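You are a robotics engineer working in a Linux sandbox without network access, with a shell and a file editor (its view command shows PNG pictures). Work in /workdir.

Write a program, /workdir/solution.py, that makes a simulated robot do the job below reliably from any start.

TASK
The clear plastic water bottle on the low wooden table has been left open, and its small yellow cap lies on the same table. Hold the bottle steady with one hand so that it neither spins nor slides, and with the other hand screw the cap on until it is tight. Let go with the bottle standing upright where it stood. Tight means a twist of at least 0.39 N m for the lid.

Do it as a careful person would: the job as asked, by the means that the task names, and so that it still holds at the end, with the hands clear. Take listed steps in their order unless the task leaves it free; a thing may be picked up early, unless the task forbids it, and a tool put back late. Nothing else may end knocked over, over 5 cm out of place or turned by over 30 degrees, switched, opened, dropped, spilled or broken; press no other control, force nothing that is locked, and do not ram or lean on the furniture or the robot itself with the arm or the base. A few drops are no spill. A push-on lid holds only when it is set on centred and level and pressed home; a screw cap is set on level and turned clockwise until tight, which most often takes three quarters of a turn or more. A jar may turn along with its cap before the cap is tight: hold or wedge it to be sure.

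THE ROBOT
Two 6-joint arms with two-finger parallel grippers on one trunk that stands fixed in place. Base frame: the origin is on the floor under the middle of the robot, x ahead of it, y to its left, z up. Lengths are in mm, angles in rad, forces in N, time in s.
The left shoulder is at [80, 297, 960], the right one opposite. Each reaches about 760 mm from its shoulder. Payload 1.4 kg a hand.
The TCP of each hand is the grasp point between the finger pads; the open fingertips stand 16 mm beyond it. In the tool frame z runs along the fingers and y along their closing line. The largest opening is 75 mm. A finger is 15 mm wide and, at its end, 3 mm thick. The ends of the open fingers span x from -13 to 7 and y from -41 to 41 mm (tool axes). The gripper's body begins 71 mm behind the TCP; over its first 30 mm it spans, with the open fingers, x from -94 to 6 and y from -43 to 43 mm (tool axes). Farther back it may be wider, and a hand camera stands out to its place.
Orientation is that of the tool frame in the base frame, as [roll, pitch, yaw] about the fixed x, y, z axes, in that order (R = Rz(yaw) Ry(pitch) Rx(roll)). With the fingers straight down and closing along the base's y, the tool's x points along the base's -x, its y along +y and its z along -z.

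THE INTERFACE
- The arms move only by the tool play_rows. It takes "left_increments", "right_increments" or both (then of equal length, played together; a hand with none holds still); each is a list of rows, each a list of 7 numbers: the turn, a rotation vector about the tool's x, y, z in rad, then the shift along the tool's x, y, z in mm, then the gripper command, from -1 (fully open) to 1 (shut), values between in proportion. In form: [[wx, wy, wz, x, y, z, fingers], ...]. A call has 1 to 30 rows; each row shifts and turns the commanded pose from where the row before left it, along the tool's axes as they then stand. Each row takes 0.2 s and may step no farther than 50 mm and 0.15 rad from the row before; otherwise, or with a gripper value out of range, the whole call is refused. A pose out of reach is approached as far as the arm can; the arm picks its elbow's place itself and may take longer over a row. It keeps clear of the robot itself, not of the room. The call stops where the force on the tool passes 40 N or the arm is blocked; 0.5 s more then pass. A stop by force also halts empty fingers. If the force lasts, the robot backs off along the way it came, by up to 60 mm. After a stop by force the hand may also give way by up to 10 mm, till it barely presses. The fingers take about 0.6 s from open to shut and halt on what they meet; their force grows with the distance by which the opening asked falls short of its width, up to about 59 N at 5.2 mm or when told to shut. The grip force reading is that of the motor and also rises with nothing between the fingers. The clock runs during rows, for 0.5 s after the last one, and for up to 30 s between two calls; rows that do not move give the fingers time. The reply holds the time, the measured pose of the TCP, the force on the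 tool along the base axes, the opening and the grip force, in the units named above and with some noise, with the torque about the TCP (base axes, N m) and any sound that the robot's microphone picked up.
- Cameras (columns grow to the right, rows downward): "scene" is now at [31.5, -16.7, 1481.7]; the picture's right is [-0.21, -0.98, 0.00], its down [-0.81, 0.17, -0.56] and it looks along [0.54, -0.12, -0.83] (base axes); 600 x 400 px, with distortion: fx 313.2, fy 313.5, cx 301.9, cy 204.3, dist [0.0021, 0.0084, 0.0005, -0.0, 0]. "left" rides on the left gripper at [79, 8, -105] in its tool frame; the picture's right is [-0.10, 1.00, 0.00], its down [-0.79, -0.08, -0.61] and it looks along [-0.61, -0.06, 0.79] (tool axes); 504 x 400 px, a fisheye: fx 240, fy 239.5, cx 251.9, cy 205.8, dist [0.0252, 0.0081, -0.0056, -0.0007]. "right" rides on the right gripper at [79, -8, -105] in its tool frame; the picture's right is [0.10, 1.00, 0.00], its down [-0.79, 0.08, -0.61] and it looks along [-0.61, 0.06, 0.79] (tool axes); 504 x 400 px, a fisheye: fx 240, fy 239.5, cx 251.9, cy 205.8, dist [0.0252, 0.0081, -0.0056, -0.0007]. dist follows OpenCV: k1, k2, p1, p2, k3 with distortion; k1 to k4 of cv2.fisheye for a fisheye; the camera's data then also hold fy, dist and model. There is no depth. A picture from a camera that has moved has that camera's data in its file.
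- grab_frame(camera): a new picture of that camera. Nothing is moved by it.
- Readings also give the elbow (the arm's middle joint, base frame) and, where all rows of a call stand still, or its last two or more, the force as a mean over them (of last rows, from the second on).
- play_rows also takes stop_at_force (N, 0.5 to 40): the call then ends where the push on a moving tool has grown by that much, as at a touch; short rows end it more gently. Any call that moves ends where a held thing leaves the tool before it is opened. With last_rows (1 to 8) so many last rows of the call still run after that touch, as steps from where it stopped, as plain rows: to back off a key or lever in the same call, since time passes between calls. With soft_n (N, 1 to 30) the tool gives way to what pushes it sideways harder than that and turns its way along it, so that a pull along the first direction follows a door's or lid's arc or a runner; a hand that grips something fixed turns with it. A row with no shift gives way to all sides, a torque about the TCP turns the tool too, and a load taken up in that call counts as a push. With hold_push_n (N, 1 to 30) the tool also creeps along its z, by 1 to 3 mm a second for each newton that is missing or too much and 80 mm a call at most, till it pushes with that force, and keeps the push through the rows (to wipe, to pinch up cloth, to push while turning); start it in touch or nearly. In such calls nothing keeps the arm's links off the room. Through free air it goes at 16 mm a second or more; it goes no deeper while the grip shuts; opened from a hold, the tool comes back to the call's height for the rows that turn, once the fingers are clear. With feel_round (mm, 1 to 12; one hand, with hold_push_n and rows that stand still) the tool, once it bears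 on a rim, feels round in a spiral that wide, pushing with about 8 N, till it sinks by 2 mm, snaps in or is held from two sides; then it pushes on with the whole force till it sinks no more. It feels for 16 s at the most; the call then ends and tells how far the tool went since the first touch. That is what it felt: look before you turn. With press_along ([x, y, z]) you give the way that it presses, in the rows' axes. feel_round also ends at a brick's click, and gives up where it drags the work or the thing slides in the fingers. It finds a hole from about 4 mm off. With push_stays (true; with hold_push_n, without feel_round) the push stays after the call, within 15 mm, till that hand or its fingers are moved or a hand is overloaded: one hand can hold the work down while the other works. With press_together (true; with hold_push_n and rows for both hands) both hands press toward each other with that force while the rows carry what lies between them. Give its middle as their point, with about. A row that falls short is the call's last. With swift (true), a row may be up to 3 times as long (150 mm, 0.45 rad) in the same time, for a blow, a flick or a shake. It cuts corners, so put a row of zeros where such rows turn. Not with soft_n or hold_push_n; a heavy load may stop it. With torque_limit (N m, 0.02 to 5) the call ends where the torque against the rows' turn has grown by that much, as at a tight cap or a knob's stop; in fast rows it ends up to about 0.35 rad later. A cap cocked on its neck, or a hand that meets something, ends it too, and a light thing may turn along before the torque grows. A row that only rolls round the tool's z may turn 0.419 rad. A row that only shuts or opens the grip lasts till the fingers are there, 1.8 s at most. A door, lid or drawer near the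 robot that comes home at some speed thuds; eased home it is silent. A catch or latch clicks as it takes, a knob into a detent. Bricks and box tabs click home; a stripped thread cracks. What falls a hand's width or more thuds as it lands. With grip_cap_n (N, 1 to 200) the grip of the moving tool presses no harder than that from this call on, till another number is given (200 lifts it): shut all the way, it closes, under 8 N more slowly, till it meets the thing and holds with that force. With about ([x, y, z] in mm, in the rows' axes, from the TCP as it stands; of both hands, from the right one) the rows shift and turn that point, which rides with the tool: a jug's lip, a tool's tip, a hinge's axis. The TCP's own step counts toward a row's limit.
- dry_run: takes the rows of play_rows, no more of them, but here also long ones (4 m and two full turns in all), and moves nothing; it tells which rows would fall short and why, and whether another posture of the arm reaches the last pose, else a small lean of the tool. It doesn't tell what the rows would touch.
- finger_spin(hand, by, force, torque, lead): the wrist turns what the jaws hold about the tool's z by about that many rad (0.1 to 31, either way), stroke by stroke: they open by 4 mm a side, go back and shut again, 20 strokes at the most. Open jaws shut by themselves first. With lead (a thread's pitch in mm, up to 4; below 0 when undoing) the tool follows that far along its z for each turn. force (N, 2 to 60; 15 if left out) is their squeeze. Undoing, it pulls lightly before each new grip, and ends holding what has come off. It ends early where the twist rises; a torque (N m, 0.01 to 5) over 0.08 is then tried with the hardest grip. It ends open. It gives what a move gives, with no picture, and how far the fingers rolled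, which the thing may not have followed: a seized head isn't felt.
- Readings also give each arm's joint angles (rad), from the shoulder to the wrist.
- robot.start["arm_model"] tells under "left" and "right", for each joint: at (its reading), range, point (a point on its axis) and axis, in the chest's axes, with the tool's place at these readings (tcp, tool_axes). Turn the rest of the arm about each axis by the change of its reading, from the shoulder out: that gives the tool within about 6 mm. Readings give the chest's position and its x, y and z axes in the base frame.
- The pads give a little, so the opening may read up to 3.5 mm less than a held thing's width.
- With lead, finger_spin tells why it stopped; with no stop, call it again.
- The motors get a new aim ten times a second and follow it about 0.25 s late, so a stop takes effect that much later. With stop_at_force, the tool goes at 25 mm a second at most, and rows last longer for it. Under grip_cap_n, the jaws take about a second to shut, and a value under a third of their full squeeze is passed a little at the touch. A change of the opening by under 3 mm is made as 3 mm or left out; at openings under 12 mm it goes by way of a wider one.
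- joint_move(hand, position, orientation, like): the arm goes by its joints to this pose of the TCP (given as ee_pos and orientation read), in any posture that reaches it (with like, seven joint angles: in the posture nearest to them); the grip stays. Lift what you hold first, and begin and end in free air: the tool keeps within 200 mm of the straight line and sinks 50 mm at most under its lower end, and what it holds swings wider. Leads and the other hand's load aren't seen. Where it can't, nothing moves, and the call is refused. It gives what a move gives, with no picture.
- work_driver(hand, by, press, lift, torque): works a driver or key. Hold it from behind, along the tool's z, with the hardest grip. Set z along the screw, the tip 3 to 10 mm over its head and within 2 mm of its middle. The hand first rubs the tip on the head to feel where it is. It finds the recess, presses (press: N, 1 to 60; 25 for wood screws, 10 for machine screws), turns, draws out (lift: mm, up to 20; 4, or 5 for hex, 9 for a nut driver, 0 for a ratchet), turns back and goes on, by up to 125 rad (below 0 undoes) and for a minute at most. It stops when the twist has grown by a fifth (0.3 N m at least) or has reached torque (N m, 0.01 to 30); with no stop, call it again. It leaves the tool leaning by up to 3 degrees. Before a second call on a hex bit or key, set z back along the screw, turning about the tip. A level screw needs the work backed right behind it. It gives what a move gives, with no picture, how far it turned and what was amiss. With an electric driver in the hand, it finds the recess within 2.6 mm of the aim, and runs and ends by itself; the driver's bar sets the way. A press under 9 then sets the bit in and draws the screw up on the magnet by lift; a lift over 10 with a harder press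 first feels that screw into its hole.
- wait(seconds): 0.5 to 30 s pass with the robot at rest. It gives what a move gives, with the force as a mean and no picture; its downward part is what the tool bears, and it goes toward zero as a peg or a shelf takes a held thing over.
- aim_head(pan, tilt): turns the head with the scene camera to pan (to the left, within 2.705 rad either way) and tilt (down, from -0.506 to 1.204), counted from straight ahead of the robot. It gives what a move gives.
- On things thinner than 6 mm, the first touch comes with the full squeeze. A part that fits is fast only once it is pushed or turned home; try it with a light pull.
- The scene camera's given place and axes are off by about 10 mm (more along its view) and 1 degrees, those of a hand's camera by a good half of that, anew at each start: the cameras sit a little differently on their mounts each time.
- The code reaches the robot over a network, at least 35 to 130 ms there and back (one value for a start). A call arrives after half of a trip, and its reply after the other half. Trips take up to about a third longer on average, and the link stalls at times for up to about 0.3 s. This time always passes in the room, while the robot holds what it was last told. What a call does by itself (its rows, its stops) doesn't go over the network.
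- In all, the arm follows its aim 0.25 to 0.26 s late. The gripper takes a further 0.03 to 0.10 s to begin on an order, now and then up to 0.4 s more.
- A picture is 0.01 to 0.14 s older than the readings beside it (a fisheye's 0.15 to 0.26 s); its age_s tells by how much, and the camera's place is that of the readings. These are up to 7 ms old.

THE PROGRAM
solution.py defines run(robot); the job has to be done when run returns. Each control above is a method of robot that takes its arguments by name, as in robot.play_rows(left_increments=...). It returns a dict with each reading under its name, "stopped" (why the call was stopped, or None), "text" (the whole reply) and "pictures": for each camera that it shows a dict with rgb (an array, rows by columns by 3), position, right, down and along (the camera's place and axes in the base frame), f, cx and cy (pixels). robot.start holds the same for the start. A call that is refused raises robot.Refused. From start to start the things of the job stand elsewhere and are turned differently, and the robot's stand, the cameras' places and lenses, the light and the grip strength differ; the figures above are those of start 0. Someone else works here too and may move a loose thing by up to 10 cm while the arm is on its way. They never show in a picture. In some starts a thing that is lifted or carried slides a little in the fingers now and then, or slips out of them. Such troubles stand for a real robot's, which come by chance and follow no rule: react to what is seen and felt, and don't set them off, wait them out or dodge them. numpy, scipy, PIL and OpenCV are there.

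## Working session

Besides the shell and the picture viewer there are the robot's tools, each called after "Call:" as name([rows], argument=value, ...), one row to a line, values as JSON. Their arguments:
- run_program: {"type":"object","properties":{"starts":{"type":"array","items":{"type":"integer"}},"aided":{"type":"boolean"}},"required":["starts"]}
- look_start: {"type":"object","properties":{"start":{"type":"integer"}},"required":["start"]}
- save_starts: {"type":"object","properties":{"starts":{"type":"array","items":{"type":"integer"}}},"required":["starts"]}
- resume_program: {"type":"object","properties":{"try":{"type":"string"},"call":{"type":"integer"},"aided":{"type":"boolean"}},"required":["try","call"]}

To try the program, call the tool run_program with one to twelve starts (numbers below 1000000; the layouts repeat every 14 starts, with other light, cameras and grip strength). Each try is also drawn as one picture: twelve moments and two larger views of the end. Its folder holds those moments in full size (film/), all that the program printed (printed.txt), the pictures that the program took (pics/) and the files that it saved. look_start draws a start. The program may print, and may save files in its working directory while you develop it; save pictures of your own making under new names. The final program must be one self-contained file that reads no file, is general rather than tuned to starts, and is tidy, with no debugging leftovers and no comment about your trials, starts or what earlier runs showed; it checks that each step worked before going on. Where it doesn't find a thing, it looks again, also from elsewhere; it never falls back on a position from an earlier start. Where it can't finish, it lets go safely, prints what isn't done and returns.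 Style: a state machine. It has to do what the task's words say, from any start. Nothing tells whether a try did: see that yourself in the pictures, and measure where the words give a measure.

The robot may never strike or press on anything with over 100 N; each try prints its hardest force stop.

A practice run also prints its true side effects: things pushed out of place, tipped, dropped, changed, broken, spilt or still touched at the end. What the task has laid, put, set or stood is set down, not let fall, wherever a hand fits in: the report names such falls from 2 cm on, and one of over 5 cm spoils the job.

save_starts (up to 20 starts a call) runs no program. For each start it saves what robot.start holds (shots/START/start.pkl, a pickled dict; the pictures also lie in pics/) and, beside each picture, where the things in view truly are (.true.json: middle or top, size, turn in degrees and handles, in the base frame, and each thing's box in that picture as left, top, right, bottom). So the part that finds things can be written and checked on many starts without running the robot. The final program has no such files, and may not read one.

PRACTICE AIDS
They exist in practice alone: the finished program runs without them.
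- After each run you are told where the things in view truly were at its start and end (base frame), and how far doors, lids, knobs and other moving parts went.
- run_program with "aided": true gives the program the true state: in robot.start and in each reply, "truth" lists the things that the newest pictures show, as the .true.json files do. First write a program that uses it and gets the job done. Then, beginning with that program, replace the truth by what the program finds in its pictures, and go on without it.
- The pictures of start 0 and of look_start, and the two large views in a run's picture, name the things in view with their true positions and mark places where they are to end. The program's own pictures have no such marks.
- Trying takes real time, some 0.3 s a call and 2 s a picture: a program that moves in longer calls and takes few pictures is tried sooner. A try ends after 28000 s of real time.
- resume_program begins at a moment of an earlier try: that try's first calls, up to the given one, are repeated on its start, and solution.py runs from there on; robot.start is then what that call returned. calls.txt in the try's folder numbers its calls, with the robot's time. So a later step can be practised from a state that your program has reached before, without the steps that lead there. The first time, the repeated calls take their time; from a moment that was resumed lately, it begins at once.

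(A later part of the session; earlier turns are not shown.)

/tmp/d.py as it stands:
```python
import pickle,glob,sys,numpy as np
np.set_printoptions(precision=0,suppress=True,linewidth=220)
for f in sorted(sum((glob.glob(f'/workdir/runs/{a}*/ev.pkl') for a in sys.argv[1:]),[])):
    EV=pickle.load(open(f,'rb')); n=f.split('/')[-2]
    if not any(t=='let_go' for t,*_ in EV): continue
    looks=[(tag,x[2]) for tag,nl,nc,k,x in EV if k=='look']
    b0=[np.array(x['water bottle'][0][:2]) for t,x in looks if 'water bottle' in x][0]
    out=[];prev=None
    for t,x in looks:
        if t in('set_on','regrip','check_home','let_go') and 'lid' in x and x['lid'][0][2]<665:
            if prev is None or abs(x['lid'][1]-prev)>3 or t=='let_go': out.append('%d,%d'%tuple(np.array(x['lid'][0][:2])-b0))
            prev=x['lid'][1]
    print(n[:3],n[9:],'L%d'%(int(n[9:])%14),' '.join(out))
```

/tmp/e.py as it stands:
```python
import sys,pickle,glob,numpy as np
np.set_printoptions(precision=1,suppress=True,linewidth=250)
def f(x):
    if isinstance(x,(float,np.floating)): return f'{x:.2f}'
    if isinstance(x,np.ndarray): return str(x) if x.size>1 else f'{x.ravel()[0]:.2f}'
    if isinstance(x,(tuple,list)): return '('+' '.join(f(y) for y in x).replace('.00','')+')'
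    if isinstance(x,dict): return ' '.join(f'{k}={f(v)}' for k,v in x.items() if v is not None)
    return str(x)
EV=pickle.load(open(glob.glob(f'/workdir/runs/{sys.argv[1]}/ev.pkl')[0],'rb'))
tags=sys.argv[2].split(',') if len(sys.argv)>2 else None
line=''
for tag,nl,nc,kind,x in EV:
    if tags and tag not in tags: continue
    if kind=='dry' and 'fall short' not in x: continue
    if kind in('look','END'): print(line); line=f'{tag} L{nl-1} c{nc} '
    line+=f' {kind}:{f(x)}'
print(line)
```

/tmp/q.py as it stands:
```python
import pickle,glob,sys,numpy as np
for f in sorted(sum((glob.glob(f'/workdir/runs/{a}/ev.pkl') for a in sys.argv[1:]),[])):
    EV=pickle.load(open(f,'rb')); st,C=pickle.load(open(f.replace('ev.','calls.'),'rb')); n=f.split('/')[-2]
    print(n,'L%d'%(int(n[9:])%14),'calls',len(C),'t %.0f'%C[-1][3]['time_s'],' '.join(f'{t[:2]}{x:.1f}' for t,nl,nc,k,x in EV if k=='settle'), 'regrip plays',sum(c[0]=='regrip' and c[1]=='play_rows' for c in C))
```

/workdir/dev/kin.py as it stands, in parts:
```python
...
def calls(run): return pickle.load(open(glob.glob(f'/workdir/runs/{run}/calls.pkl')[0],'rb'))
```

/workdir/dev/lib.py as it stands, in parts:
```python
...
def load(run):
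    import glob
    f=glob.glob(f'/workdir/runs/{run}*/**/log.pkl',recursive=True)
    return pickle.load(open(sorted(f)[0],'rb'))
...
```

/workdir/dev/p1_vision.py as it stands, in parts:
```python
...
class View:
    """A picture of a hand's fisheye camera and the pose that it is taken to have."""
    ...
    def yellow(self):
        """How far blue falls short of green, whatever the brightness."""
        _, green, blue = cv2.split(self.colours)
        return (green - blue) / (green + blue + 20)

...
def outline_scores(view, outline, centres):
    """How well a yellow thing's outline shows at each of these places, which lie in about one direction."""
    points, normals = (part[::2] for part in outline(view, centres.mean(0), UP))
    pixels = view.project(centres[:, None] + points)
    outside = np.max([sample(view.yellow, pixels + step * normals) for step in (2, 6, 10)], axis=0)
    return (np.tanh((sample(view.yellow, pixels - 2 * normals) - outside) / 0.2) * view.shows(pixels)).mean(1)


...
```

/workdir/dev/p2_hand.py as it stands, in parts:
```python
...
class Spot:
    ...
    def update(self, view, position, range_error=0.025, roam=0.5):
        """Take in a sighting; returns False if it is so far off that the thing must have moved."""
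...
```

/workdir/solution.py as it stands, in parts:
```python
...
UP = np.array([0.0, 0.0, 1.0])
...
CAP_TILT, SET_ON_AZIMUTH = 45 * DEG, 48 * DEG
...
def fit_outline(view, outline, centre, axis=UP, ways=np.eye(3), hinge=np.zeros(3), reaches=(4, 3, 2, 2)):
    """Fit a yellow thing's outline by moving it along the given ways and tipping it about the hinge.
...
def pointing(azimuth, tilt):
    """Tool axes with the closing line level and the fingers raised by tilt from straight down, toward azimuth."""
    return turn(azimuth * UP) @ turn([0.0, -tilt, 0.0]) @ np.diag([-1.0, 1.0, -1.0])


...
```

Call:
run_program(starts=[17,101,2005,4203,4212,4207,4208], aided=true)

```text
start 17: the program ran to its end; ended at 186 s after 154 calls; force stops 0; side effects: none; picture: runs/026_start17/film.png
truly, at the start (base frame, mm): water bottle middle [491.0, 176.0, 556.0], turned 158.0 degrees; lid middle [490.0, -70.0, 456.0], turned -180.0 degrees
truly, at the end (base frame, mm): water bottle middle [494.0, 175.0, 556.0], turned 158.0 degrees; lid middle [494.0, 175.0, 660.0], turned -56.0 degrees; paper bundle middle [774.0, 88.0, 566.0], turned -88.0 degrees; storage bin lid middle [772.0, -35.0, 645.0], turned -180.0 degrees; paper bundle middle [771.0, 88.0, 546.0], turned -90.0 degrees; paper bundle middle [770.0, 87.0, 525.0], turned -90.0 degrees; paper bundle middle [775.0, 89.0, 506.0], turned -90.0 degrees; paper bundle middle [772.0, 89.0, 485.0], turned -90.0 degrees; paper bundle middle [773.0, 88.0, 463.0], turned -89.0 degrees; storage bin middle [772.0, -35.0, 550.0], turned -180.0 degrees
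Done: the cap is tight, at about 0.61 N m, and the bottle stands free.
.. S T T T T turn_cap check_home let_go

start 101: the program ran to its end; ended at 195 s after 156 calls; force stops 0; side effects: none; picture: runs/026_start101/film.png
truly, at the start (base frame, mm): water bottle middle [491.0, 176.0, 556.0], turned 158.0 degrees; lid middle [490.0, -70.0, 456.0], turned 180.0 degrees
truly, at the end (base frame, mm): water bottle middle [492.0, 174.0, 556.0], turned 157.0 degrees; lid middle [492.0, 174.0, 660.0], turned -58.0 degrees; paper bundle middle [774.0, 88.0, 566.0], turned -88.0 degrees; storage bin lid middle [772.0, -35.0, 645.0], turned 180.0 degrees; paper bundle middle [771.0, 88.0, 546.0], turned -90.0 degrees; paper bundle middle [770.0, 86.0, 525.0], turned -90.0 degrees; paper bundle middle [775.0, 89.0, 506.0], turned -90.0 degrees; paper bundle middle [772.0, 89.0, 485.0], turned -90.0 degrees; paper bundle middle [773.0, 87.0, 463.0], turned -89.0 degrees; storage bin middle [772.0, -35.0, 550.0], turned 180.0 degrees
Done: the cap is tight, at about 0.70 N m, and the bottle stands free.
.. S T T T T T turn_cap check_home let_go

start 2005: the program ran to its end; ended at 336 s after 257 calls; force stops 0; side effects: none; picture: runs/026_start2005/film.png
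truly, at the start (base frame, mm): water bottle middle [491.0, 176.0, 556.0], turned 158.0 degrees; lid middle [490.0, -70.0, 456.0], turned 180.0 degrees; storage bin lid middle [772.0, -35.0, 645.0], turned 180.0 degrees
truly, at the end (base frame, mm): water bottle middle [491.0, 175.0, 556.0], turned 156.0 degrees; lid middle [491.0, 175.0, 660.0], turned -63.0 degrees; paper bundle middle [774.0, 88.0, 566.0], turned -88.0 degrees; storage bin lid middle [772.0, -35.0, 645.0], turned 180.0 degrees; paper bundle middle [771.0, 88.0, 546.0], turned -90.0 degrees; paper bundle middle [770.0, 86.0, 525.0], turned -90.0 degrees; paper bundle middle [775.0, 89.0, 506.0], turned -90.0 degrees; paper bundle middle [772.0, 89.0, 485.0], turned -90.0 degrees; paper bundle middle [773.0, 87.0, 463.0], turned -89.0 degrees; storage bin middle [772.0, -35.0, 550.0], turned 180.0 degrees
Done: the cap is tight, at about 0.64 N m, and the bottle stands free.
.. S S aim_cap put_cap_back locate_cap take_cap find_neck S T T T T T turn_cap check_home let_go

start 4203: the program ran to its end; ended at 178 s after 150 calls; force stops 0; side effects: none; picture: runs/026_start4203/film.png
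truly, at the start (base frame, mm): water bottle middle [491.0, 176.0, 556.0], turned 158.0 degrees; lid middle [490.0, -70.0, 456.0], turned 180.0 degrees; storage bin lid middle [772.0, -35.0, 645.0], turned 180.0 degrees; paper bundle middle [773.0, -157.0, 564.0], turned -88.0 degrees; printer front door middle [461.0, -505.0, 598.0], turned to -0.0 degrees (shut 0.0, open 88.0)
truly, at the end (base frame, mm): water bottle middle [491.0, 177.0, 556.0], turned 157.0 degrees; lid middle [491.0, 177.0, 660.0], turned -56.0 degrees; paper bundle middle [774.0, 88.0, 566.0], turned -88.0 degrees; storage bin lid middle [772.0, -35.0, 645.0], turned 180.0 degrees; paper bundle middle [771.0, 88.0, 546.0], turned -90.0 degrees; paper bundle middle [770.0, 86.0, 525.0], turned -90.0 degrees; paper bundle middle [775.0, 89.0, 506.0], turned -90.0 degrees; paper bundle middle [772.0, 89.0, 485.0], turned -90.0 degrees; paper bundle middle [773.0, 87.0, 463.0], turned -89.0 degrees; storage bin middle [772.0, -35.0, 550.0], turned 180.0 degrees
truly, parts that move: printer front door turns from 0 (shut) to 88 (open) degrees: -0 at the start, -0 to -0 on the way, -0 at the end
Done: the cap is tight, at about 0.59 N m, and the bottle stands free.
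.. S T T T T T turn_cap check_home let_go

start 4212: the program ran to its end; ended at 222 s after 183 calls; force stops 0; side effects: none; picture: runs/026_start4212/film.png
truly, at the start (base frame, mm): water bottle middle [447.0, 155.0, 556.0], turned -126.0 degrees
truly, at the end (base frame, mm): water bottle middle [446.0, 153.0, 556.0], turned -125.0 degrees; lid middle [446.0, 153.0, 660.0], turned -55.0 degrees; paper bundle middle [724.0, 88.0, 566.0], turned -88.0 degrees; storage bin lid middle [722.0, -35.0, 645.0], turned 180.0 degrees; paper bundle middle [721.0, 88.0, 546.0], turned -90.0 degrees; paper bundle middle [720.0, 86.0, 525.0], turned -90.0 degrees; paper bundle middle [725.0, 89.0, 506.0], turned -90.0 degrees; paper bundle middle [722.0, 89.0, 485.0], turned -90.0 degrees; storage bin middle [722.0, -35.0, 550.0], turned 180.0 degrees; paper bundle middle [723.0, 87.0, 463.0], turned -89.0 degrees
Done: the cap is tight, at about 0.58 N m, and the bottle stands free.
.. S T T T T T T T T turn_cap check_home let_go

start 4207: the program ran to its end; ended at 169 s after 139 calls; force stops 0; side effects: none; picture: runs/026_start4207/film.png
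truly, at the start (base frame, mm): water bottle middle [451.0, 23.0, 556.0], turned 87.0 degrees; storage bin lid middle [722.0, -85.0, 645.0], turned 180.0 degrees; paper bundle middle [724.0, 38.0, 566.0], turned -88.0 degrees; lid middle [440.0, -120.0, 456.0], turned 180.0 degrees; paper bundle middle [721.0, 38.0, 546.0], turned -90.0 degrees
truly, at the end (base frame, mm): water bottle middle [453.0, 22.0, 556.0], turned 89.0 degrees; lid middle [453.0, 22.0, 660.0], turned -53.0 degrees; storage bin lid middle [722.0, -85.0, 645.0], turned 180.0 degrees; paper bundle middle [724.0, 38.0, 566.0], turned -88.0 degrees; paper bundle middle [721.0, 38.0, 546.0], turned -90.0 degrees; paper bundle middle [720.0, 36.0, 525.0], turned -90.0 degrees; paper bundle middle [725.0, 39.0, 506.0], turned -90.0 degrees; storage bin middle [722.0, -85.0, 550.0], turned 180.0 degrees; paper bundle middle [722.0, 39.0, 485.0], turned -90.0 degrees; paper bundle middle [723.0, 37.0, 463.0], turned -89.0 degrees; paper bundle middle [723.0, -207.0, 564.0], turned -88.0 degrees; paper bundle middle [723.0, -205.0, 540.0], turned -89.0 degrees; paper bundle middle [720.0, -206.0, 515.0], turned -91.0 degrees
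Done: the cap is tight, at about 0.58 N m, and the bottle stands free.
.. S T T T T turn_cap check_home let_go

start 4208: the program ran to its end; ended at 185 s after 157 calls; force stops 0; side effects: none; picture: runs/026_start4208/film.png
truly, at the start (base frame, mm): water bottle middle [457.0, 117.0, 556.0], turned -154.0 degrees; lid middle [440.0, -70.0, 456.0], turned 180.0 degrees; storage bin lid middle [722.0, -35.0, 645.0], turned 180.0 degrees; printer front door middle [411.0, -505.0, 598.0], turned to -0.0 degrees (shut 0.0, open 88.0)
truly, at the end (base frame, mm): water bottle middle [456.0, 113.0, 556.0], turned -151.0 degrees; lid middle [456.0, 113.0, 660.0], turned -51.0 degrees; storage bin lid middle [722.0, -35.0, 645.0], turned 180.0 degrees; paper bundle middle [724.0, 88.0, 566.0], turned -88.0 degrees; paper bundle middle [721.0, 88.0, 546.0], turned -90.0 degrees; paper bundle middle [720.0, 86.0, 525.0], turned -90.0 degrees; paper bundle middle [725.0, 89.0, 506.0], turned -90.0 degrees; paper bundle middle [722.0, 89.0, 485.0], turned -90.0 degrees; storage bin middle [722.0, -35.0, 550.0], turned 180.0 degrees; paper bundle middle [723.0, 87.0, 463.0], turned -89.0 degrees; paper bundle middle [723.0, -157.0, 564.0], turned -88.0 degrees; paper bundle middle [723.0, -155.0, 540.0], turned -89.0 degrees
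truly, parts that move: printer front door turns from 0 (shut) to 88 (open) degrees: -0 at the start, -0 to -0 on the way, -0 at the end
Done: the cap is tight, at about 0.60 N m, and the bottle stands free.
.. S T T T T T turn_cap check_home let_go
```

```bash
cd /workdir; python3 /tmp/s.py 026; python3 /tmp/q.py '026*' | tail -20; python3 /tmp/d.py 026; python3 /tmp/e.py 026_start2005 aim_cap,set_on,put_cap_back | cut -c1-420
```

```text
026_start101 regrip[ 2. -4.]-1 tilt2 turned265 tw0.7 gap[5.6, 2.6] stroke[80. 25.] dheld[-0.9, -0.0, -0.9] settle>3:[] 
026_start17 find_n[3. 0.]0 regrip[ 2. -3.]0 check_[2. 1.]0 tilt1 turned263 tw0.61 gap[5.5, 2.4] stroke[80. 20.] dheld[-0.3, -0.0, -0.3] settle>3:[3.2] 
026_start2005 set_on[3. 2.]0 regrip[ 1. -2.]-2 tilt1 turned264 tw0.64 gap[12.8, 7.4, 5.7, 2.5] stroke[80. 25.] dheld[-0.8, -0.0, -0.8] settle>3:[3.2, 19.8, 4.4] right hand out of reach, approached as far as the arm can: r
026_start4203 regrip[ 1. -3.]-1 let_go[0. 1.]-1 tilt1 turned261 tw0.59 gap[6.4, 3.4] stroke[80. 25.] dheld[-0.7, 0.0, -0.7] settle>3:[] 
026_start4207 regrip[3. 0.]0 tilt2 turned262 tw0.58 gap[5.6, 3.1] stroke[80. 20.] dheld[-1.0, -0.0, -1.0] settle>3:[] 
026_start4208 regrip[-1. -3.]1 tilt1 turned261 tw0.6 gap[5.7, 3.0] stroke[80. 30.] dheld[0.1, -0.0, 0.1] settle>3:[] 
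026_start4212 regrip[-2. -2.]0 tilt1 turned262 tw0.58 gap[5.9, 2.5] stroke[80. 45.] dheld[-1.1, -0.0, -1.1] settle>3:[] 
026_start101 L3 calls 119 t 195 ho1.0 ho0.5 ta1.3 ta0.5 ai1.9 ai1.4 se1.5 re1.7 re1.5 re0.9 re1.3 re1.6 regrip plays 26
026_start17 L3 calls 121 t 186 ho1.0 ho1.7 ta1.7 ta0.7 ai1.6 ai3.2 se1.9 re1.7 re0.9 re0.4 re1.2 regrip plays 21
026_start2005 L3 calls 204 t 336 ho1.1 ho1.0 ta1.9 ta1.4 ai1.5 ai1.9 se3.2 ai0.5 ai1.3 se1.2 ai19.8 ai1.4 ta0.8 ta1.0 ai4.4 ai1.2 se1.2 re1.4 re2.9 re1.0 re1.0 re1.4 regrip plays 34
026_start4203 L3 calls 113 t 178 ho0.9 ho1.8 ta0.8 ta1.2 ai1.2 ai1.3 se1.3 re1.6 re2.0 re1.8 re0.8 re0.7 regrip plays 26
026_start4207 L7 calls 107 t 169 ho1.4 ho1.6 ta1.4 ta0.5 ai1.1 ai0.9 se1.1 re1.9 re1.3 re1.0 re0.4 regrip plays 22
026_start4208 L8 calls 121 t 185 ho1.1 ho1.2 ta0.8 ta1.0 ai1.3 ai1.1 se1.0 re0.9 re1.1 re1.6 re1.5 re1.6 regrip plays 31
026_start4212 L12 calls 139 t 222 ho1.0 ho1.2 ta1.2 ta1.2 ai1.2 ai0.6 se2.0 re1.9 re0.5 re1.6 re0.9 re1.1 re1.5 re1.1 re0.7 regrip plays 39
026 101 L3 1,-1 2,-2 2,-7 1,-7 1,-5 1,-3 1,-2 1,-2
026 17 L3 2,0 2,-1 2,-5 1,-6 2,-5 1,2 3,-1
026 2005 L3 1,2 1,1 1,-3 0,-3 0,-4 0,-3 0,-1 0,-1
026 4203 L3 2,0 2,0 1,-4 0,-5 1,-4 2,-3 1,-3 0,1
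026 4207 L7 2,0 3,0 2,1 2,1 2,0 0,4 2,-1
026 4208 L8 -1,-2 0,-1 -2,-2 -2,-2 -1,-3 -1,-3 -3,1 -1,-4
026 4212 L12 -2,-2 -1,1 -1,1 -1,0 -2,-1 -1,-1 -3,-2 -3,-2 -4,-1 -1,-2
 settle:1.48
aim_cap L13 c41  look:(right [491.3 164.1 675.5] water bottle=((493 177 557) 158 0) lid=((487 171 673) -157 1)) seek_collar:([501.1 176.4 640.7] 0.93) update:(True [500.4 174.7 641.4]) fit_outline:([495.8 169.  665.2] [-0.1 -0.1  1. ] 0.93) odd:(right hand out of reach, approached as far as the arm can: row 1 (row 1: the arm is stretched; short by 11.0 mm and 0.035 rad)) settle:1.87
aim_cap L14 c45  look:(right [492.7 165.1 674.2] water bottle=((492 177 557) 157 0) lid=((493 178 668) -156 5)) seek_collar:([494.5 166.8 644.1] 0.94) update:(True [498.5 171.7 641.6]) fit_outline:([496.5 169.2 662.9] [0.1 0.1 1. ] 0.80)
aim_cap L14 c45  END:held=[ 2.7 -0.  12.3] tilt=38.80 turned=0 twist=0.00 neck=[498.5 171.7 641.6] off:[ 8.2 -0.  43.8] off:[-6.2  0.3 21.4] off:[-8.6 -0.6 20.9] settle:3.23 off:[-4.6  1.8 21.1] off:[-5.3 -2.3 19.1] off:[-7.4 -1.3 17.4] off:[ 1.4  0.  20.8] off:[14.2  0.5 46.4]
set_on L15 c54  look:(right [493.6 167.5 674.7] water bottle=((494 178 557) 158 1) lid=((495 179 670) -156 4)) seek_collar:([497.4 172.1 642.5] 0.95) gap_over_collar:12.76 miss:[-0.4 -1.3 -0.2] off:[-2.   0.3 41.7]
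set_on L15 c55  END:held=[ 2.7 -0.  12.3] tilt=38.80 turned=0 twist=0.00 neck=[498.5 171.7 641.6] settle:0.52
aim_cap L16 c59  look:(right [488.5 160.5 675.5] water bottle=((493 178 557) 158 1) lid=((484 166 670) -159 1)) seek_collar:([501.1 176.4 642.4] 0.87) update:(True [498.9 173.2 642.8]) fit_outline:([492.2 164.6 655.1] [0. 0. 1.] 0.70) settle:1.32
aim_cap L17 c64  look:(right [489.  161.6 685. ] water bottle=((493 178 557) 158 1) lid=((484 166 679) -159 1)) seek_collar:([504.3 180.8 640.7] 0.92) update:(True [499.9 175.1 643.2]) fit_outline:([492.7 165.6 656.6] [-0. -0.  1.] 0.62)
aim_cap L17 c64  END:held=[13.3  0.  25.6] tilt=38.80 turned=0 twist=0.00 neck=[499.9 175.1 643.2] off:[-13.7  -0.2  12.6] off:[-5.7  1.  29.8] off:[-8.2 -0.1 23.9] settle:1.19 off:[-8.9 -0.6 16.1] off:[-7.   0.5 17.2] off:[-9.  -0.4  9.9] off:[-10.3   0.    5.9]
set_on L18 c72  look:(right [489.2 163.4 677.6] water bottle=((493 178 557) 158 1) lid=((482 167 672) -159 1)) seek_collar:([504.4 180.4 640.9] 0.92) gap_over_collar:7.40 miss:[1.9 2.5 6.2] off:[-7.   0.3 32.2]
set_on L18 c73  END:held=[13.3  0.  25.6] tilt=38.80 turned=0 twist=0.00 neck=[499.9 175.1 643.2] odd:(right hand out of reach, approached as far as the arm can: row 2 (row 2: the arm is stretched; short by 13.0 mm and 0.017 rad)) settle:19.76
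aim_cap L19 c76  look:(right [487.9 161.7 677.9] water bottle=((493 178 557) 158 1) lid=((485 170 670) -158 2)) seek_collar:([499.5 173.7 643.9] 0.96) update:(True [500.  174.7 643.4]) fit_outline:([491.2 165.3 653.4] [0.1 0.1 1. ] 0.80) settle:1.38
aim_cap L20 c81  look:(right [491.  166.6 689.9] water bottle=((493 178 557) 158 1) lid=((488 173 685) -159 7)) seek_collar:([502.7 179.8 640. ] 0.90) update:(True [500.  175.8 642.4]) fit_outline:([496.8 172.9 664.2] [0.4 0.5 0.8] 0.45)
aim_cap L20 c81  END:held=[10.9 -0.  22.4] tilt=46.50 turned=0 twist=0.00 neck=[500.  175.8 642.4] miss:[ 3.3  3.7 10.7] miss:[3.9 1.9 6.1] miss:[-0.6  3.1  1.2] miss:[-1.2  3.   2.4] miss:[-1.3  1.7  1.7] miss:[-0.4  1.   1.6] miss:[-4.4  1.8 -2.1] miss:[-2.1  0.7 -0.9] miss:[-0.8  0.7  0.1] miss:[ 2.4 -0.4 -0.2]
put_cap_back L20 c93  END:held=[10.9 -0.  22.4] tilt=46.50 turned=0 twist=0.00 neck=[500.  175.8 642.4] settle:4.36
aim_cap L27 c121  look:(right [495.2 169.4 678.6] water bottle=((493 177 557) 157 1) lid=((491 176 675) -159 0)) seek_collar:([500.9 176.4 640.8] 0.93) update:(True [501.3 176.5 640.6]) fit_outline:([499.4 174.1 666.3] [0. 0. 1.] 1) settle:1.15
aim_cap L28 c123  look:(right [492.8 167.4 674.7] water bottle=((493 177 557) 157 0) lid=((489 174 670) -158 0)) seek_collar:([500.6 176.3 641.6] 0.94) update:(True [501.  176.5 641.2]) fit_outline:([497.  172.1 662.9] [ 0. -0.  1.] 0.90)
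aim_cap L28 c123  END:held=[ 3.9  0.  12.8] tilt=45.00 turned=0 twist=0.00 neck=[501.  176.5 641.2] settle:1.23 off:[-2.9  0.6 20.6] off:[-1.5 -0.6 20.7] off:[-0.9 -0.8 15.9] off:[-1.   0.3 14. ] off:[-1.   0.6 13.9]
set_on L29 c129  look:(right [495.6 171.3 666.7] water bottle=((493 177 557) 157 1) lid=((492 178 663) -158 1)) seek_collar:([499.3 175.2 641. ] 0.95) gap_over_collar:5.67 dry:right hand would fall short: row 1, 2 (row 1: the arm is stretched; short by 5.0 mm and 0.157 rad; no clear posture reaches the last pose from here; it does with the tool turned by [0.314, -0.332, -0. dry:right hand would fall short: row 2 (row
set_on L29 c129  END:held=[ 3.9  0.  12.8] tilt=45.00 turned=0 twist=0.00 stroke=[80. 25.] neck=[501.  176.5 641.2]
```

```bash
cd /workdir; cat > /tmp/c.py <<'E'
import sys,pickle,glob,numpy as np
np.set_printoptions(precision=1,suppress=True,linewidth=250)
S,C=pickle.load(open(f'/workdir/runs/{sys.argv[1]}/calls.pkl','rb'))
for i in range(int(sys.argv[2]),int(sys.argv[3])):
    tag,ctl,a,r=C[i]
    rows=np.array(a.get('right_increments',[[0]*7]))
    print(i+1,tag[:8],ctl[:4],len(rows),'sum',np.degrees(rows[:,:3].sum(0)),rows[:,3:6].sum(0),'p',np.array(r['right_ee_pos']),'q',np.degrees(r['right_joint angles']),'F',np.array(r['right_force']),'OUT' if 'out of reach' in r['text'] else '')
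E
python3 /tmp/c.py 026_start2005 34 56; echo; python3 /tmp/c.py 026_start17 40 58
```

```text
35 find_nec wait 1 sum [0. 0. 0.] [0 0 0] p [481.5 174.2 722.2] q [48.6 75.8  0.  49.3 14.1 91.3  1.6] F [-1.1 -1.8  0.4] 
36 find_nec play 3 sum [-1.1 -1.3  1. ] [ 13.2 -18.3  23.8] p [493.7 167.  693.1] q [46.8 80.9  0.  45.9 12.2 89.1  0.8] F [-2.6 -2.8  2.8] 
37 find_nec wait 1 sum [0. 0. 0.] [0 0 0] p [493.8 167.  693.1] q [46.8 80.9  0.  45.9 12.2 89.1  0.8] F [-3.6 -3.   2.3] 
38 aim_cap play 4 sum [0.  0.6 0. ] [18.4 -1.7 11. ] p [491.8 164.9 677.8] q [46.7 82.   0.  47.7  8.8 88.5  0.7] F [-0.5  0.5  2. ] 
39 aim_cap play 4 sum [1.1 0.5 1. ] [-0.1 -3.  -0.4] p [493.  162.6 675.4] q [46.6 82.5  0.  46.7  9.8 89.2  1. ] F [-5.4 -5.1  3.2] 
40 aim_cap play 4 sum [-0.2  0.  -0.2] [-0.9  4.2 -0.4] p [491.3 164.  675.5] q [46.8 82.5  0.  46.8  9.8 89.3  1.2] F [-3.9 -5.3  2.5] 
41 aim_cap wait 1 sum [0. 0. 0.] [0 0 0] p [491.3 164.1 675.5] q [46.8 82.5  0.  46.8  9.8 89.3  1.2] F [-3.9 -4.8  2.7] 
42 aim_cap play 4 sum [-0.7  5.9 -0.4] [-1.5  0.8  1.3] p [485.7 159.8 661.8] q [46.9 95.7  0.  18.9 31.9 88.9  1. ] F [1.1 1.6 0.1] 
43 aim_cap play 4 sum [-0.  -3.2 -0.1] [-28.3  -0.4 -10.8] p [507.3 182.5 717. ] q [46.8 92.6  0.  15.7 31.2 88.8  1.1] F [-2.1 -3.3  4.2] 
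44 aim_cap play 12 sum [0.7 7.  0.1] [54.5 -3.2 27.5] p [492.7 165.  673.7] q [46.7 95.9  0.  16.4 32.3 89.   1.1] F [-1.5 -1.8  0.6] OUT
45 aim_cap wait 1 sum [0. 0. 0.] [0 0 0] p [492.7 165.1 674.2] q [46.7 95.9  0.  16.3 32.4 89.   1.1] F [-1.5 -1.6  0.3] 
46 set_on play 4 sum [-0.  -1.6 -0. ] [-11.4   0.5  -8.6] p [499.9 173.3 696.4] q [46.7 90.5  0.  23.4 27.9 88.9  1.1] F [ 5.5  5.  -2.5] 
47 set_on play 8 sum [-0.3  5.2 -0.2] [39.9 -1.6 16.3] p [490.5 163.2 674.3] q [46.7 92.   0.  24.3 28.6 88.6  0.6] F [1.8 2.  0.5] 
48 set_on play 4 sum [-0.  -1.2 -0. ] [-13.1  -0.1  -9.1] p [489.6 160.9 673.9] q [46.6 92.1  0.  23.8 29.6 88.5  0.6] F [-3.4 -2.3  1.3] 
49 set_on play 12 sum [0.4 0.4 0.1] [ 8.8 -0.   9. ] p [490.5 165.2 674. ] q [46.6 93.1  0.  22.1 29.5 87.8  0.7] F [-1.9 -2.3  2.5] 
50 set_on play 12 sum [0.1 0.5 0.1] [ 3.8 -4.4  1.8] p [493.  162.1 672. ] q [46.3 94.2  0.  20.3 30.3 88.1  0.5] F [-5.2 -4.9  5.2] 
51 set_on play 12 sum [-0.2 -0.   0.1] [1.6 4.5 2.3] p [490.9 161.3 670.4] q [46.5 95.   0.  18.7 31.8 88.5  0.8] F [-1.6 -1.5  4.3] 
52 set_on play 12 sum [-0.   0.2  0. ] [2.4 2.3 2.1] p [495.5 168.4 673.6] q [46.7 94.4  0.  20.2 28.6 88.6  0.9] F [3.5 4.  0.8] 
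53 set_on play 12 sum [ 0.  -0.1  0. ] [ 1.4 -0.3  2.2] p [503.4 177.9 698.9] q [46.8 94.5  0.  15.3 30.9 88.8  1. ] F [-1.1 -2.5  9.3] 
54 set_on wait 1 sum [0. 0. 0.] [0 0 0] p [493.6 167.5 674.7] q [46.8 96.1  0.  16.  32.  88.8  1. ] F [-0.4 -2.3  5.7] 
55 set_on play 5 sum [-0.1 -4.5 -0.1] [-52.4   1.8 -37.6] p [493.2 166.2 694.5] q [46.7 89.5  0.  24.9 29.8 88.7  1.1] F [ 8.   8.3 -4.4] 
56 aim_cap play 4 sum [ 0.3  0.3 -0.7] [15.2 -0.9 11.3] p [497.  170.2 696.6] q [46.8 88.1  0.  28.3 26.  88.9  0.6] F [-6.2 -8.6  4.2] 

41 find_nec wait 1 sum [0. 0. 0.] [0 0 0] p [481.5 171.6 722.4] q [47.9 75.   0.  51.  13.2 89.5  1.7] F [-4.8 -6.9  1.5] 
42 find_nec play 3 sum [-0.9 -1.3  0.9] [ 13.  -18.9  24.5] p [495.4 165.2 695. ] q [46.2 80.1  0.  47.4 11.  87.4  0.9] F [0.8 0.1 0.4] 
43 find_nec wait 1 sum [0. 0. 0.] [0 0 0] p [495.3 165.  694.7] q [46.2 80.1  0.  47.4 11.  87.4  0.9] F [-1.7 -0.3  1.8] 
44 aim_cap play 4 sum [0.  0.6 0. ] [21.4 -1.  11. ] p [490.8 161.2 676.1] q [46.2 81.1  0.  49.9  7.4 87.3  0.8] F [0.8 1.2 1.6] 
45 aim_cap play 4 sum [0.  0.7 1. ] [-1.4 -0.2 -1. ] p [491.5 161.2 673.9] q [46.  82.3  0.  47.6  9.4 86.9  1.5] F [-9.3 -9.7  5.1] 
46 aim_cap play 4 sum [ 0.7 -2.1 -0.9] [-14.    0.9  -6.8] p [492.2 161.5 674. ] q [46.1 82.   0.  48.5  8.2 87.5  1.2] F [ 2.8  3.  -2.4] 
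47 aim_cap play 4 sum [-0.  0.  0.] [-0.7  0.3 -2. ] p [491.4 160.5 674.5] q [46.1 81.6  0.  49.3  7.8 87.5  1.2] F [ 5.4  5.9 -3.1] 
48 aim_cap wait 1 sum [0. 0. 0.] [0 0 0] p [491.4 160.4 674.4] q [46.1 81.6  0.  49.3  7.8 87.5  1.2] F [ 5.1  4.6 -3. ] 
49 aim_cap play 4 sum [-0.1  0.8  0.2] [ 1.8  2.8 -2.2] p [487.5 157.7 674.1] q [46.2 80.6  0.  51.2  7.5 87.5  1.2] F [-2.1 -2.5  0.3] 
50 aim_cap play 4 sum [0.  0.8 0. ] [ 3.9 -0.   6.7] p [493.6 164.4 682.9] q [46.2 81.6  0.  47.  10.3 87.6  1.1] F [-7.6 -8.5  4.4] 
51 aim_cap play 4 sum [-0.  -1.6 -0.1] [-5.5  0.2 -3.4] p [491.5 162.8 677.9] q [46.3 81.3  0.  49.   8.3 87.5  1.2] F [ 3.6  2.6 -1.4] 
52 aim_cap play 4 sum [-0.1 -0.  -0. ] [ 1.9 -1.3 -0.3] p [489.7 160.3 673.9] q [46.2 81.   0.  50.8  6.7 87.5  1.2] F [ 5.2  4.8 -2.6] 
53 aim_cap wait 1 sum [0. 0. 0.] [0 0 0] p [489.6 160.2 673.8] q [46.2 81.   0.  50.8  6.7 87.5  1.2] F [ 5.3  4.8 -3.2] 
54 set_on play 4 sum [0.  1.3 0.1] [7.  1.6 3.1] p [488.5 160.6 675.4] q [46.4 81.1  0.  49.8  8.3 87.6  1.2] F [ 0.4 -0.1  0.3] 
55 set_on play 4 sum [-0.   0.1 -0. ] [-1.2 -0.8  1.3] p [491.1 162.7 678.3] q [46.3 81.4  0.  48.6  8.8 87.6  1.2] F [-5.3 -5.5  2. ] 
56 set_on play 4 sum [-0.  -0.4 -0. ] [2.1 0.3 1.6] p [490.9 162.7 678.1] q [46.4 81.4  0.  48.7  8.7 87.6  1.2] F [-3.7 -3.9  1.9] 
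57 set_on play 12 sum [ 0.2 -0.4 -0. ] [-1.3 -0.4  1.9] p [492.8 165.8 677.8] q [46.4 82.   0.  47.9  8.2 87.7  1.2] F [-0.6 -1.4  1.9] 
58 set_on play 12 sum [ 0.1 -0.1 -0. ] [ 1.5 -2.   1.8] p [493.7 164.7 673.8] q [46.3 82.4  0.  48.   7.5 87.9  1.2] F [-4.7 -5.8  4.2] 
```

```bash
cd /workdir; python3 - <<'E'
import pickle,glob,numpy as np
np.set_printoptions(precision=1,suppress=True,linewidth=250)
rows=[]
for f in sorted(glob.glob('/workdir/runs/0[12]*/ev.pkl')):
    n=f.split('/')[-2]
    if int(n[:3])<17: continue
    EV=pickle.load(open(f,'rb')); out=[]; tr=None
    for t,nl,nc,k,x in EV:
        if k=='look': tr=x[2].get('lid') if isinstance(x[2],dict) else None
        if t=='aim_cap' and k=='fit_outline':
            a=x[1]; s=np.degrees(np.arcsin(a@[np.cos(np.radians(48)),np.sin(np.radians(48)),0]))
            out.append(f'{s:.1f}({x[2]:.2f},{tr[2] if tr else "-"})'); rows.append((s,tr[2] if tr else np.nan))
    if any(abs(float(o.split('(')[0]))>3 for o in out): print(n,' '.join(out))
r=np.array(rows); print(len(r),np.percentile(np.abs(r[:,0]),[50,80,90,95]))
E
```

```text
017_start12 -3.6(0.80,0) -2.9(0.80,0)
017_start8 1.8(0.97,0) 1.6(0.97,0) 3.7(1.00,0) -2.2(0.90,1)
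018_start606 -5.6(0.88,1) -1.3(0.97,1)
019_start2018 -0.4(1.00,-) -3.2(0.93,-)
019_start2020 -5.3(0.88,-) -2.8(0.90,-)
020_start2007 3.2(0.97,1) 2.6(0.95,1)
020_start2016 -3.3(0.90,0) -1.8(0.85,0)
023_start4201 0.9(0.97,1) -4.1(0.88,1) -5.9(0.90,179) 0.1(0.78,173) -0.4(0.93,173) -0.7(0.93,173) -1.3(0.88,173) -1.9(0.88,173) -1.5(0.82,174) -1.4(0.97,173) -3.2(0.93,174) -2.7(0.90,174) 0.6(0.93,174) 0.1(0.95,174) -1.3(0.95,180) -3.8(0.88,180) -6.0(0.93,180) -9.8(0.90,180) 2.4(0.70,170) 2.5(0.70,170) 2.3(0.85,171) 1.8(0.80,171) 1.3(0.93,171) 1.0(0.93,171) 3.5(0.82,172) 2.5(0.82,171)
023_start4203 4.2(0.85,0) 3.0(0.90,0)
024_start1010 4.3(1.00,1) 0.5(0.85,0)
024_start2005 -2.8(0.90,2) -3.6(0.90,1)
025_start101 3.2(0.95,0) -1.7(0.85,0)
025_start2005 -3.9(0.82,0) -1.4(0.93,1)
025_start4203 6.1(0.88,1) 1.9(0.88,0) 2.7(0.82,1) 4.5(0.82,1) -0.3(0.88,1) 0.3(0.88,1) 3.5(0.88,0) 1.6(0.88,0)
026_start2005 -5.8(0.93,1) 4.5(0.80,5) 0.9(0.70,1) -1.0(0.62,1) 9.3(0.80,2) 41.2(0.45,7) 2.6(1.00,0) -0.1(0.90,0)
026_start4203 3.1(0.72,0) 2.0(0.82,0)
178 [1.6 2.6 3.6 4.6]
```

```bash
cd /workdir; cat > /tmp/h.py <<'E'
import sys,pickle,numpy as np,cv2
sys.path.insert(0,'/workdir'); import solution as S
def mk(l):
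    v=S.View.__new__(S.View); v.__dict__.update(l['view']); return v
np.set_printoptions(precision=2,suppress=True,linewidth=250)
L=pickle.load(open('/workdir/runs/026_start2005/log.pkl','rb'))
ims=[]
for i in (13,14,16,17,19,20):
    l=L[i]; v=mk(l); c=l['p']+l['R']@np.array([3,0,13.5])
    zs=np.arange(-9,5.1,0.5); sc=S.outline_scores(v,S.skirt_outline,c+zs[:,None]*S.UP); print(i,sc)
    im=cv2.resize(v.rgb[110:230,190:310],None,fx=4,fy=4,interpolation=cv2.INTER_CUBIC)
    y=cv2.resize(np.clip(v.yellow[110:230,190:310]*400,0,255).astype(np.uint8),None,fx=4,fy=4); ims.append(im)
cv2.imwrite('/tmp/a.png',np.vstack([np.hstack(ims[:3]),np.hstack(ims[3:])])[...,::-1])
E
python3 /tmp/h.py
```

```text
13 [-0.89 -0.9  -0.9  -0.9  -0.91 -0.91 -0.91 -0.89 -0.83 -0.68 -0.51 -0.37 -0.31 -0.25 -0.02  0.37  0.68  0.87  0.94  0.95  0.9   0.78  0.6   0.34  0.17  0.09  0.02 -0.02 -0.02]
14 [-0.95 -0.96 -0.96 -0.95 -0.96 -0.97 -0.97 -0.97 -0.96 -0.92 -0.8  -0.61 -0.46 -0.35 -0.28 -0.22 -0.05  0.23  0.54  0.79  0.92  0.93  0.89  0.8   0.63  0.37  0.16  0.08  0.03]
16 [ 0.72  0.75  0.75  0.7   0.5  -0.02 -0.4  -0.61 -0.69 -0.73 -0.73 -0.71 -0.63 -0.47 -0.13  0.3   0.34  0.29  0.32  0.42  0.37  0.15  0.04 -0.01 -0.01  0.06  0.11  0.08  0.05]
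17 [-0.82 -0.83 -0.83 -0.83 -0.82 -0.75 -0.62 -0.47 -0.36 -0.29 -0.22 -0.1   0.15  0.5   0.79  0.91  0.94  0.94  0.89  0.75  0.48  0.2   0.07  0.03  0.03  0.04  0.04  0.02  0.01]
19 [ 0.44 -0.03 -0.44 -0.61 -0.66 -0.69 -0.69 -0.75 -0.8  -0.85 -0.87 -0.84 -0.79 -0.69 -0.52 -0.26  0.21  0.61  0.84  0.85  0.66  0.35  0.14 -0.   -0.06 -0.02  0.04  0.05  0.03]
20 [-0.08 -0.09 -0.09 -0.09 -0.09 -0.07 -0.05 -0.03  0.01  0.09  0.27  0.59  0.82  0.91  0.94  0.93  0.86  0.66  0.38  0.12 -0.03 -0.06 -0.01  0.04  0.04 -0.   -0.03 -0.01 -0.02]
```

View /tmp/a.png

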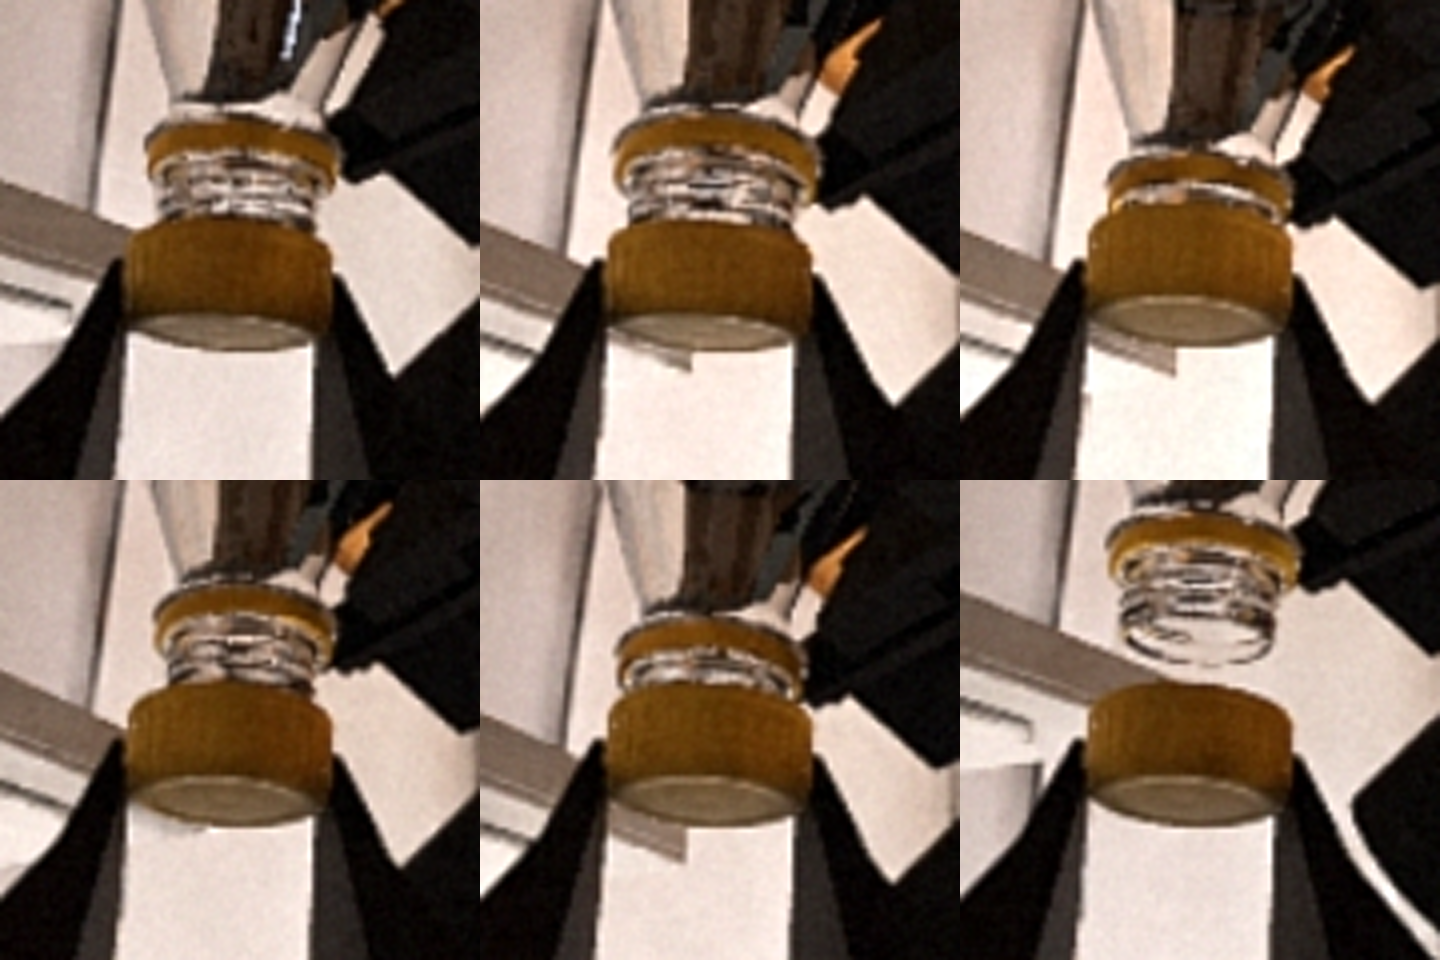

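```bash
cd /workdir; cat > /tmp/h2.py <<'E'
import sys,pickle,glob,numpy as np,cv2
sys.path.insert(0,'/workdir'); import solution as S
from solution import *
def mk(l):
    v=S.View.__new__(S.View); v.__dict__.update(l['view']); return v
np.set_printoptions(precision=1,suppress=True,linewidth=250)
data=[]
for f in sorted(glob.glob('/workdir/runs/0[12]*/log.pkl')):
    n=f.split('/')[-2]
    if int(n[:3]) not in (18,19,20,24,25,26): continue
    for i,l in enumerate(pickle.load(open(f,'rb'))):
        if l['tag'] in('aim_cap','find_neck'): data.append((n,i,l))
pickle.dump(data,open('/tmp/held.pkl','wb')); print(len(data))
E
python3 /tmp/h2.py
cat > /tmp/h3.py <<'E'
import sys,pickle,glob,numpy as np,cv2
sys.path.insert(0,'/workdir'); import solution as S
from solution import *
from multiprocessing import Pool
def mk(l):
    v=S.View.__new__(S.View); v.__dict__.update(l['view']); return v
np.set_printoptions(precision=2,suppress=True,linewidth=250)
data=pickle.load(open('/tmp/held.pkl','rb'))
def one(d):
    n,i,l=d; v=mk(l); R=l['R']; c=l['p']+R@np.array([3,0,14.]); axis=R@pointing(0.0,CAP_TILT)[2]; out=[]
    for ol in (skirt_outline,cap_outline):
        trials=c+np.arange(-9,5.1,0.5)[:,None]*UP
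        g=trials[outline_scores(v,ol,trials).argmax()]
        p,a,m=fit_outline(v,ol,g,axis,ways=UP[None] if ol is skirt_outline else np.array([UP,R[:,1]]),hinge=R[:,1])
        ac,_,al=-a@R
        out+= [(p-c)[2],np.degrees(np.arctan2(ac,al))-45,m]
    return out
with Pool(8) as P: res=np.array(P.map(one,data))
tags=np.array([d[2]['tag'] for d in data])
for t in('find_neck','aim_cap'):
    r=res[tags==t]; print(t,len(r)); print(np.percentile(r,[0,2,10,50,90,98,100],axis=0))
for d,r in zip(data,res):
    if abs(r[4]-np.median(res[:,4]))>4 or r[5]<0.55 or abs(r[3])>4: print(d[0],d[1],d[2]['tag'],r,d[2].get('truth',{}).get('lid'))
E
nproc; python3 /tmp/h3.py
```

```text
221
2
find_neck 117
[[-1.27 -1.51  0.7  -0.95 -0.65  0.46]
 [-1.1  -1.32  0.82 -0.83 -0.47  0.49]
 [-0.2  -0.62  0.93 -0.27  0.57  0.71]
 [ 0.84  0.84  1.    0.67  1.22  0.78]
 [ 1.66  2.82  1.    1.52  2.26  0.82]
 [ 2.04  3.89  1.    1.63  2.98  0.85]
 [ 2.18  5.29  1.    1.7   6.82  0.86]]
aim_cap 104
[[ -8.1   -8.88   0.72 -10.24  -7.46   0.45]
 [ -1.22  -5.98   0.75  -2.77  -3.91   0.53]
 [ -0.63  -2.92   0.82  -0.95  -0.92   0.64]
 [  0.71   0.04   0.93   0.47   0.6    0.74]
 [  1.55   2.51   1.     1.18   2.01   0.81]
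 [  1.98   3.92   1.     1.57   8.36   0.84]
 [  2.42   5.97   1.     1.67  10.15   0.88]]
018_start404 15 aim_cap [ 0.88 -2.23  0.97 -1.6   8.45  0.71] ([442.0, 151.0, 670.0], -153.0, 0)
018_start707 12 find_neck [ 1.43  0.25  1.   -0.26  6.5   0.47] ([447.0, 19.0, 718.0], -152.0, 0)
018_start707 13 find_neck [ 1.05  1.01  0.97 -0.36  6.82  0.81] ([450.0, 21.0, 689.0], -152.0, 0)
018_start707 14 aim_cap [1.14 0.78 1.   1.11 0.86 0.53] ([446.0, 18.0, 673.0], -152.0, 0)
020_start3022 13 aim_cap [-0.71 -0.51  0.78 -2.82  9.47  0.64] ([437.0, 148.0, 671.0], -151.0, 0)
025_start4203 11 find_neck [ 0.17  1.81  1.   -0.02  2.41  0.49] ([478.0, 179.0, 720.0], -152.0, 2)
025_start4203 12 find_neck [ 0.3   1.27  0.93 -0.03  2.26  0.46] ([487.0, 174.0, 690.0], -151.0, 0)
025_start4203 13 aim_cap [-0.88  5.97  0.9  -1.92 10.15  0.79] ([487.0, 172.0, 674.0], -151.0, 1)
025_start4203 14 aim_cap [-0.22  1.82  0.9  -0.21  1.51  0.47] ([487.0, 171.0, 672.0], -151.0, 0)
025_start4203 16 aim_cap [-0.38  2.71  0.85 -1.21  5.64  0.61] ([486.0, 168.0, 672.0], -151.0, 1)
025_start4203 17 aim_cap [-0.72  4.7   0.85 -1.36  6.88  0.71] ([486.0, 168.0, 672.0], -151.0, 1)
025_start4203 19 aim_cap [ 0.25 -0.28  0.9  -0.41  2.19  0.45] ([489.0, 172.0, 670.0], -152.0, 1)
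025_start4203 20 aim_cap [ 0.17  0.3   0.88 -1.43  6.64  0.65] ([489.0, 172.0, 670.0], -152.0, 1)
025_start4203 22 aim_cap [-0.68  3.92  0.9  -1.42  6.77  0.68] ([487.0, 168.0, 671.0], -152.0, 0)
025_start4203 23 aim_cap [-0.36  2.2   0.9  -1.48  6.56  0.68] ([487.0, 168.0, 671.0], -152.0, 0)
026_start2005 16 aim_cap [-8.1  -5.33  0.72 -8.63 -2.12  0.6 ] ([484.0, 166.0, 670.0], -159.0, 1)
026_start2005 17 aim_cap [-0.2  -8.88  0.95 -0.93 -5.15  0.81] ([484.0, 166.0, 679.0], -159.0, 1)
026_start2005 19 aim_cap [ -0.53  -6.82   0.97 -10.24  -7.46   0.66] ([485.0, 170.0, 670.0], -158.0, 2)
026_start2005 20 aim_cap [-0.89 -3.4   0.97 -0.8  -4.    0.82] ([488.0, 173.0, 685.0], -159.0, 7)
026_start4203 11 find_neck [1.11 1.22 0.97 0.56 2.59 0.49] ([477.0, 179.0, 721.0], -154.0, 1)
```

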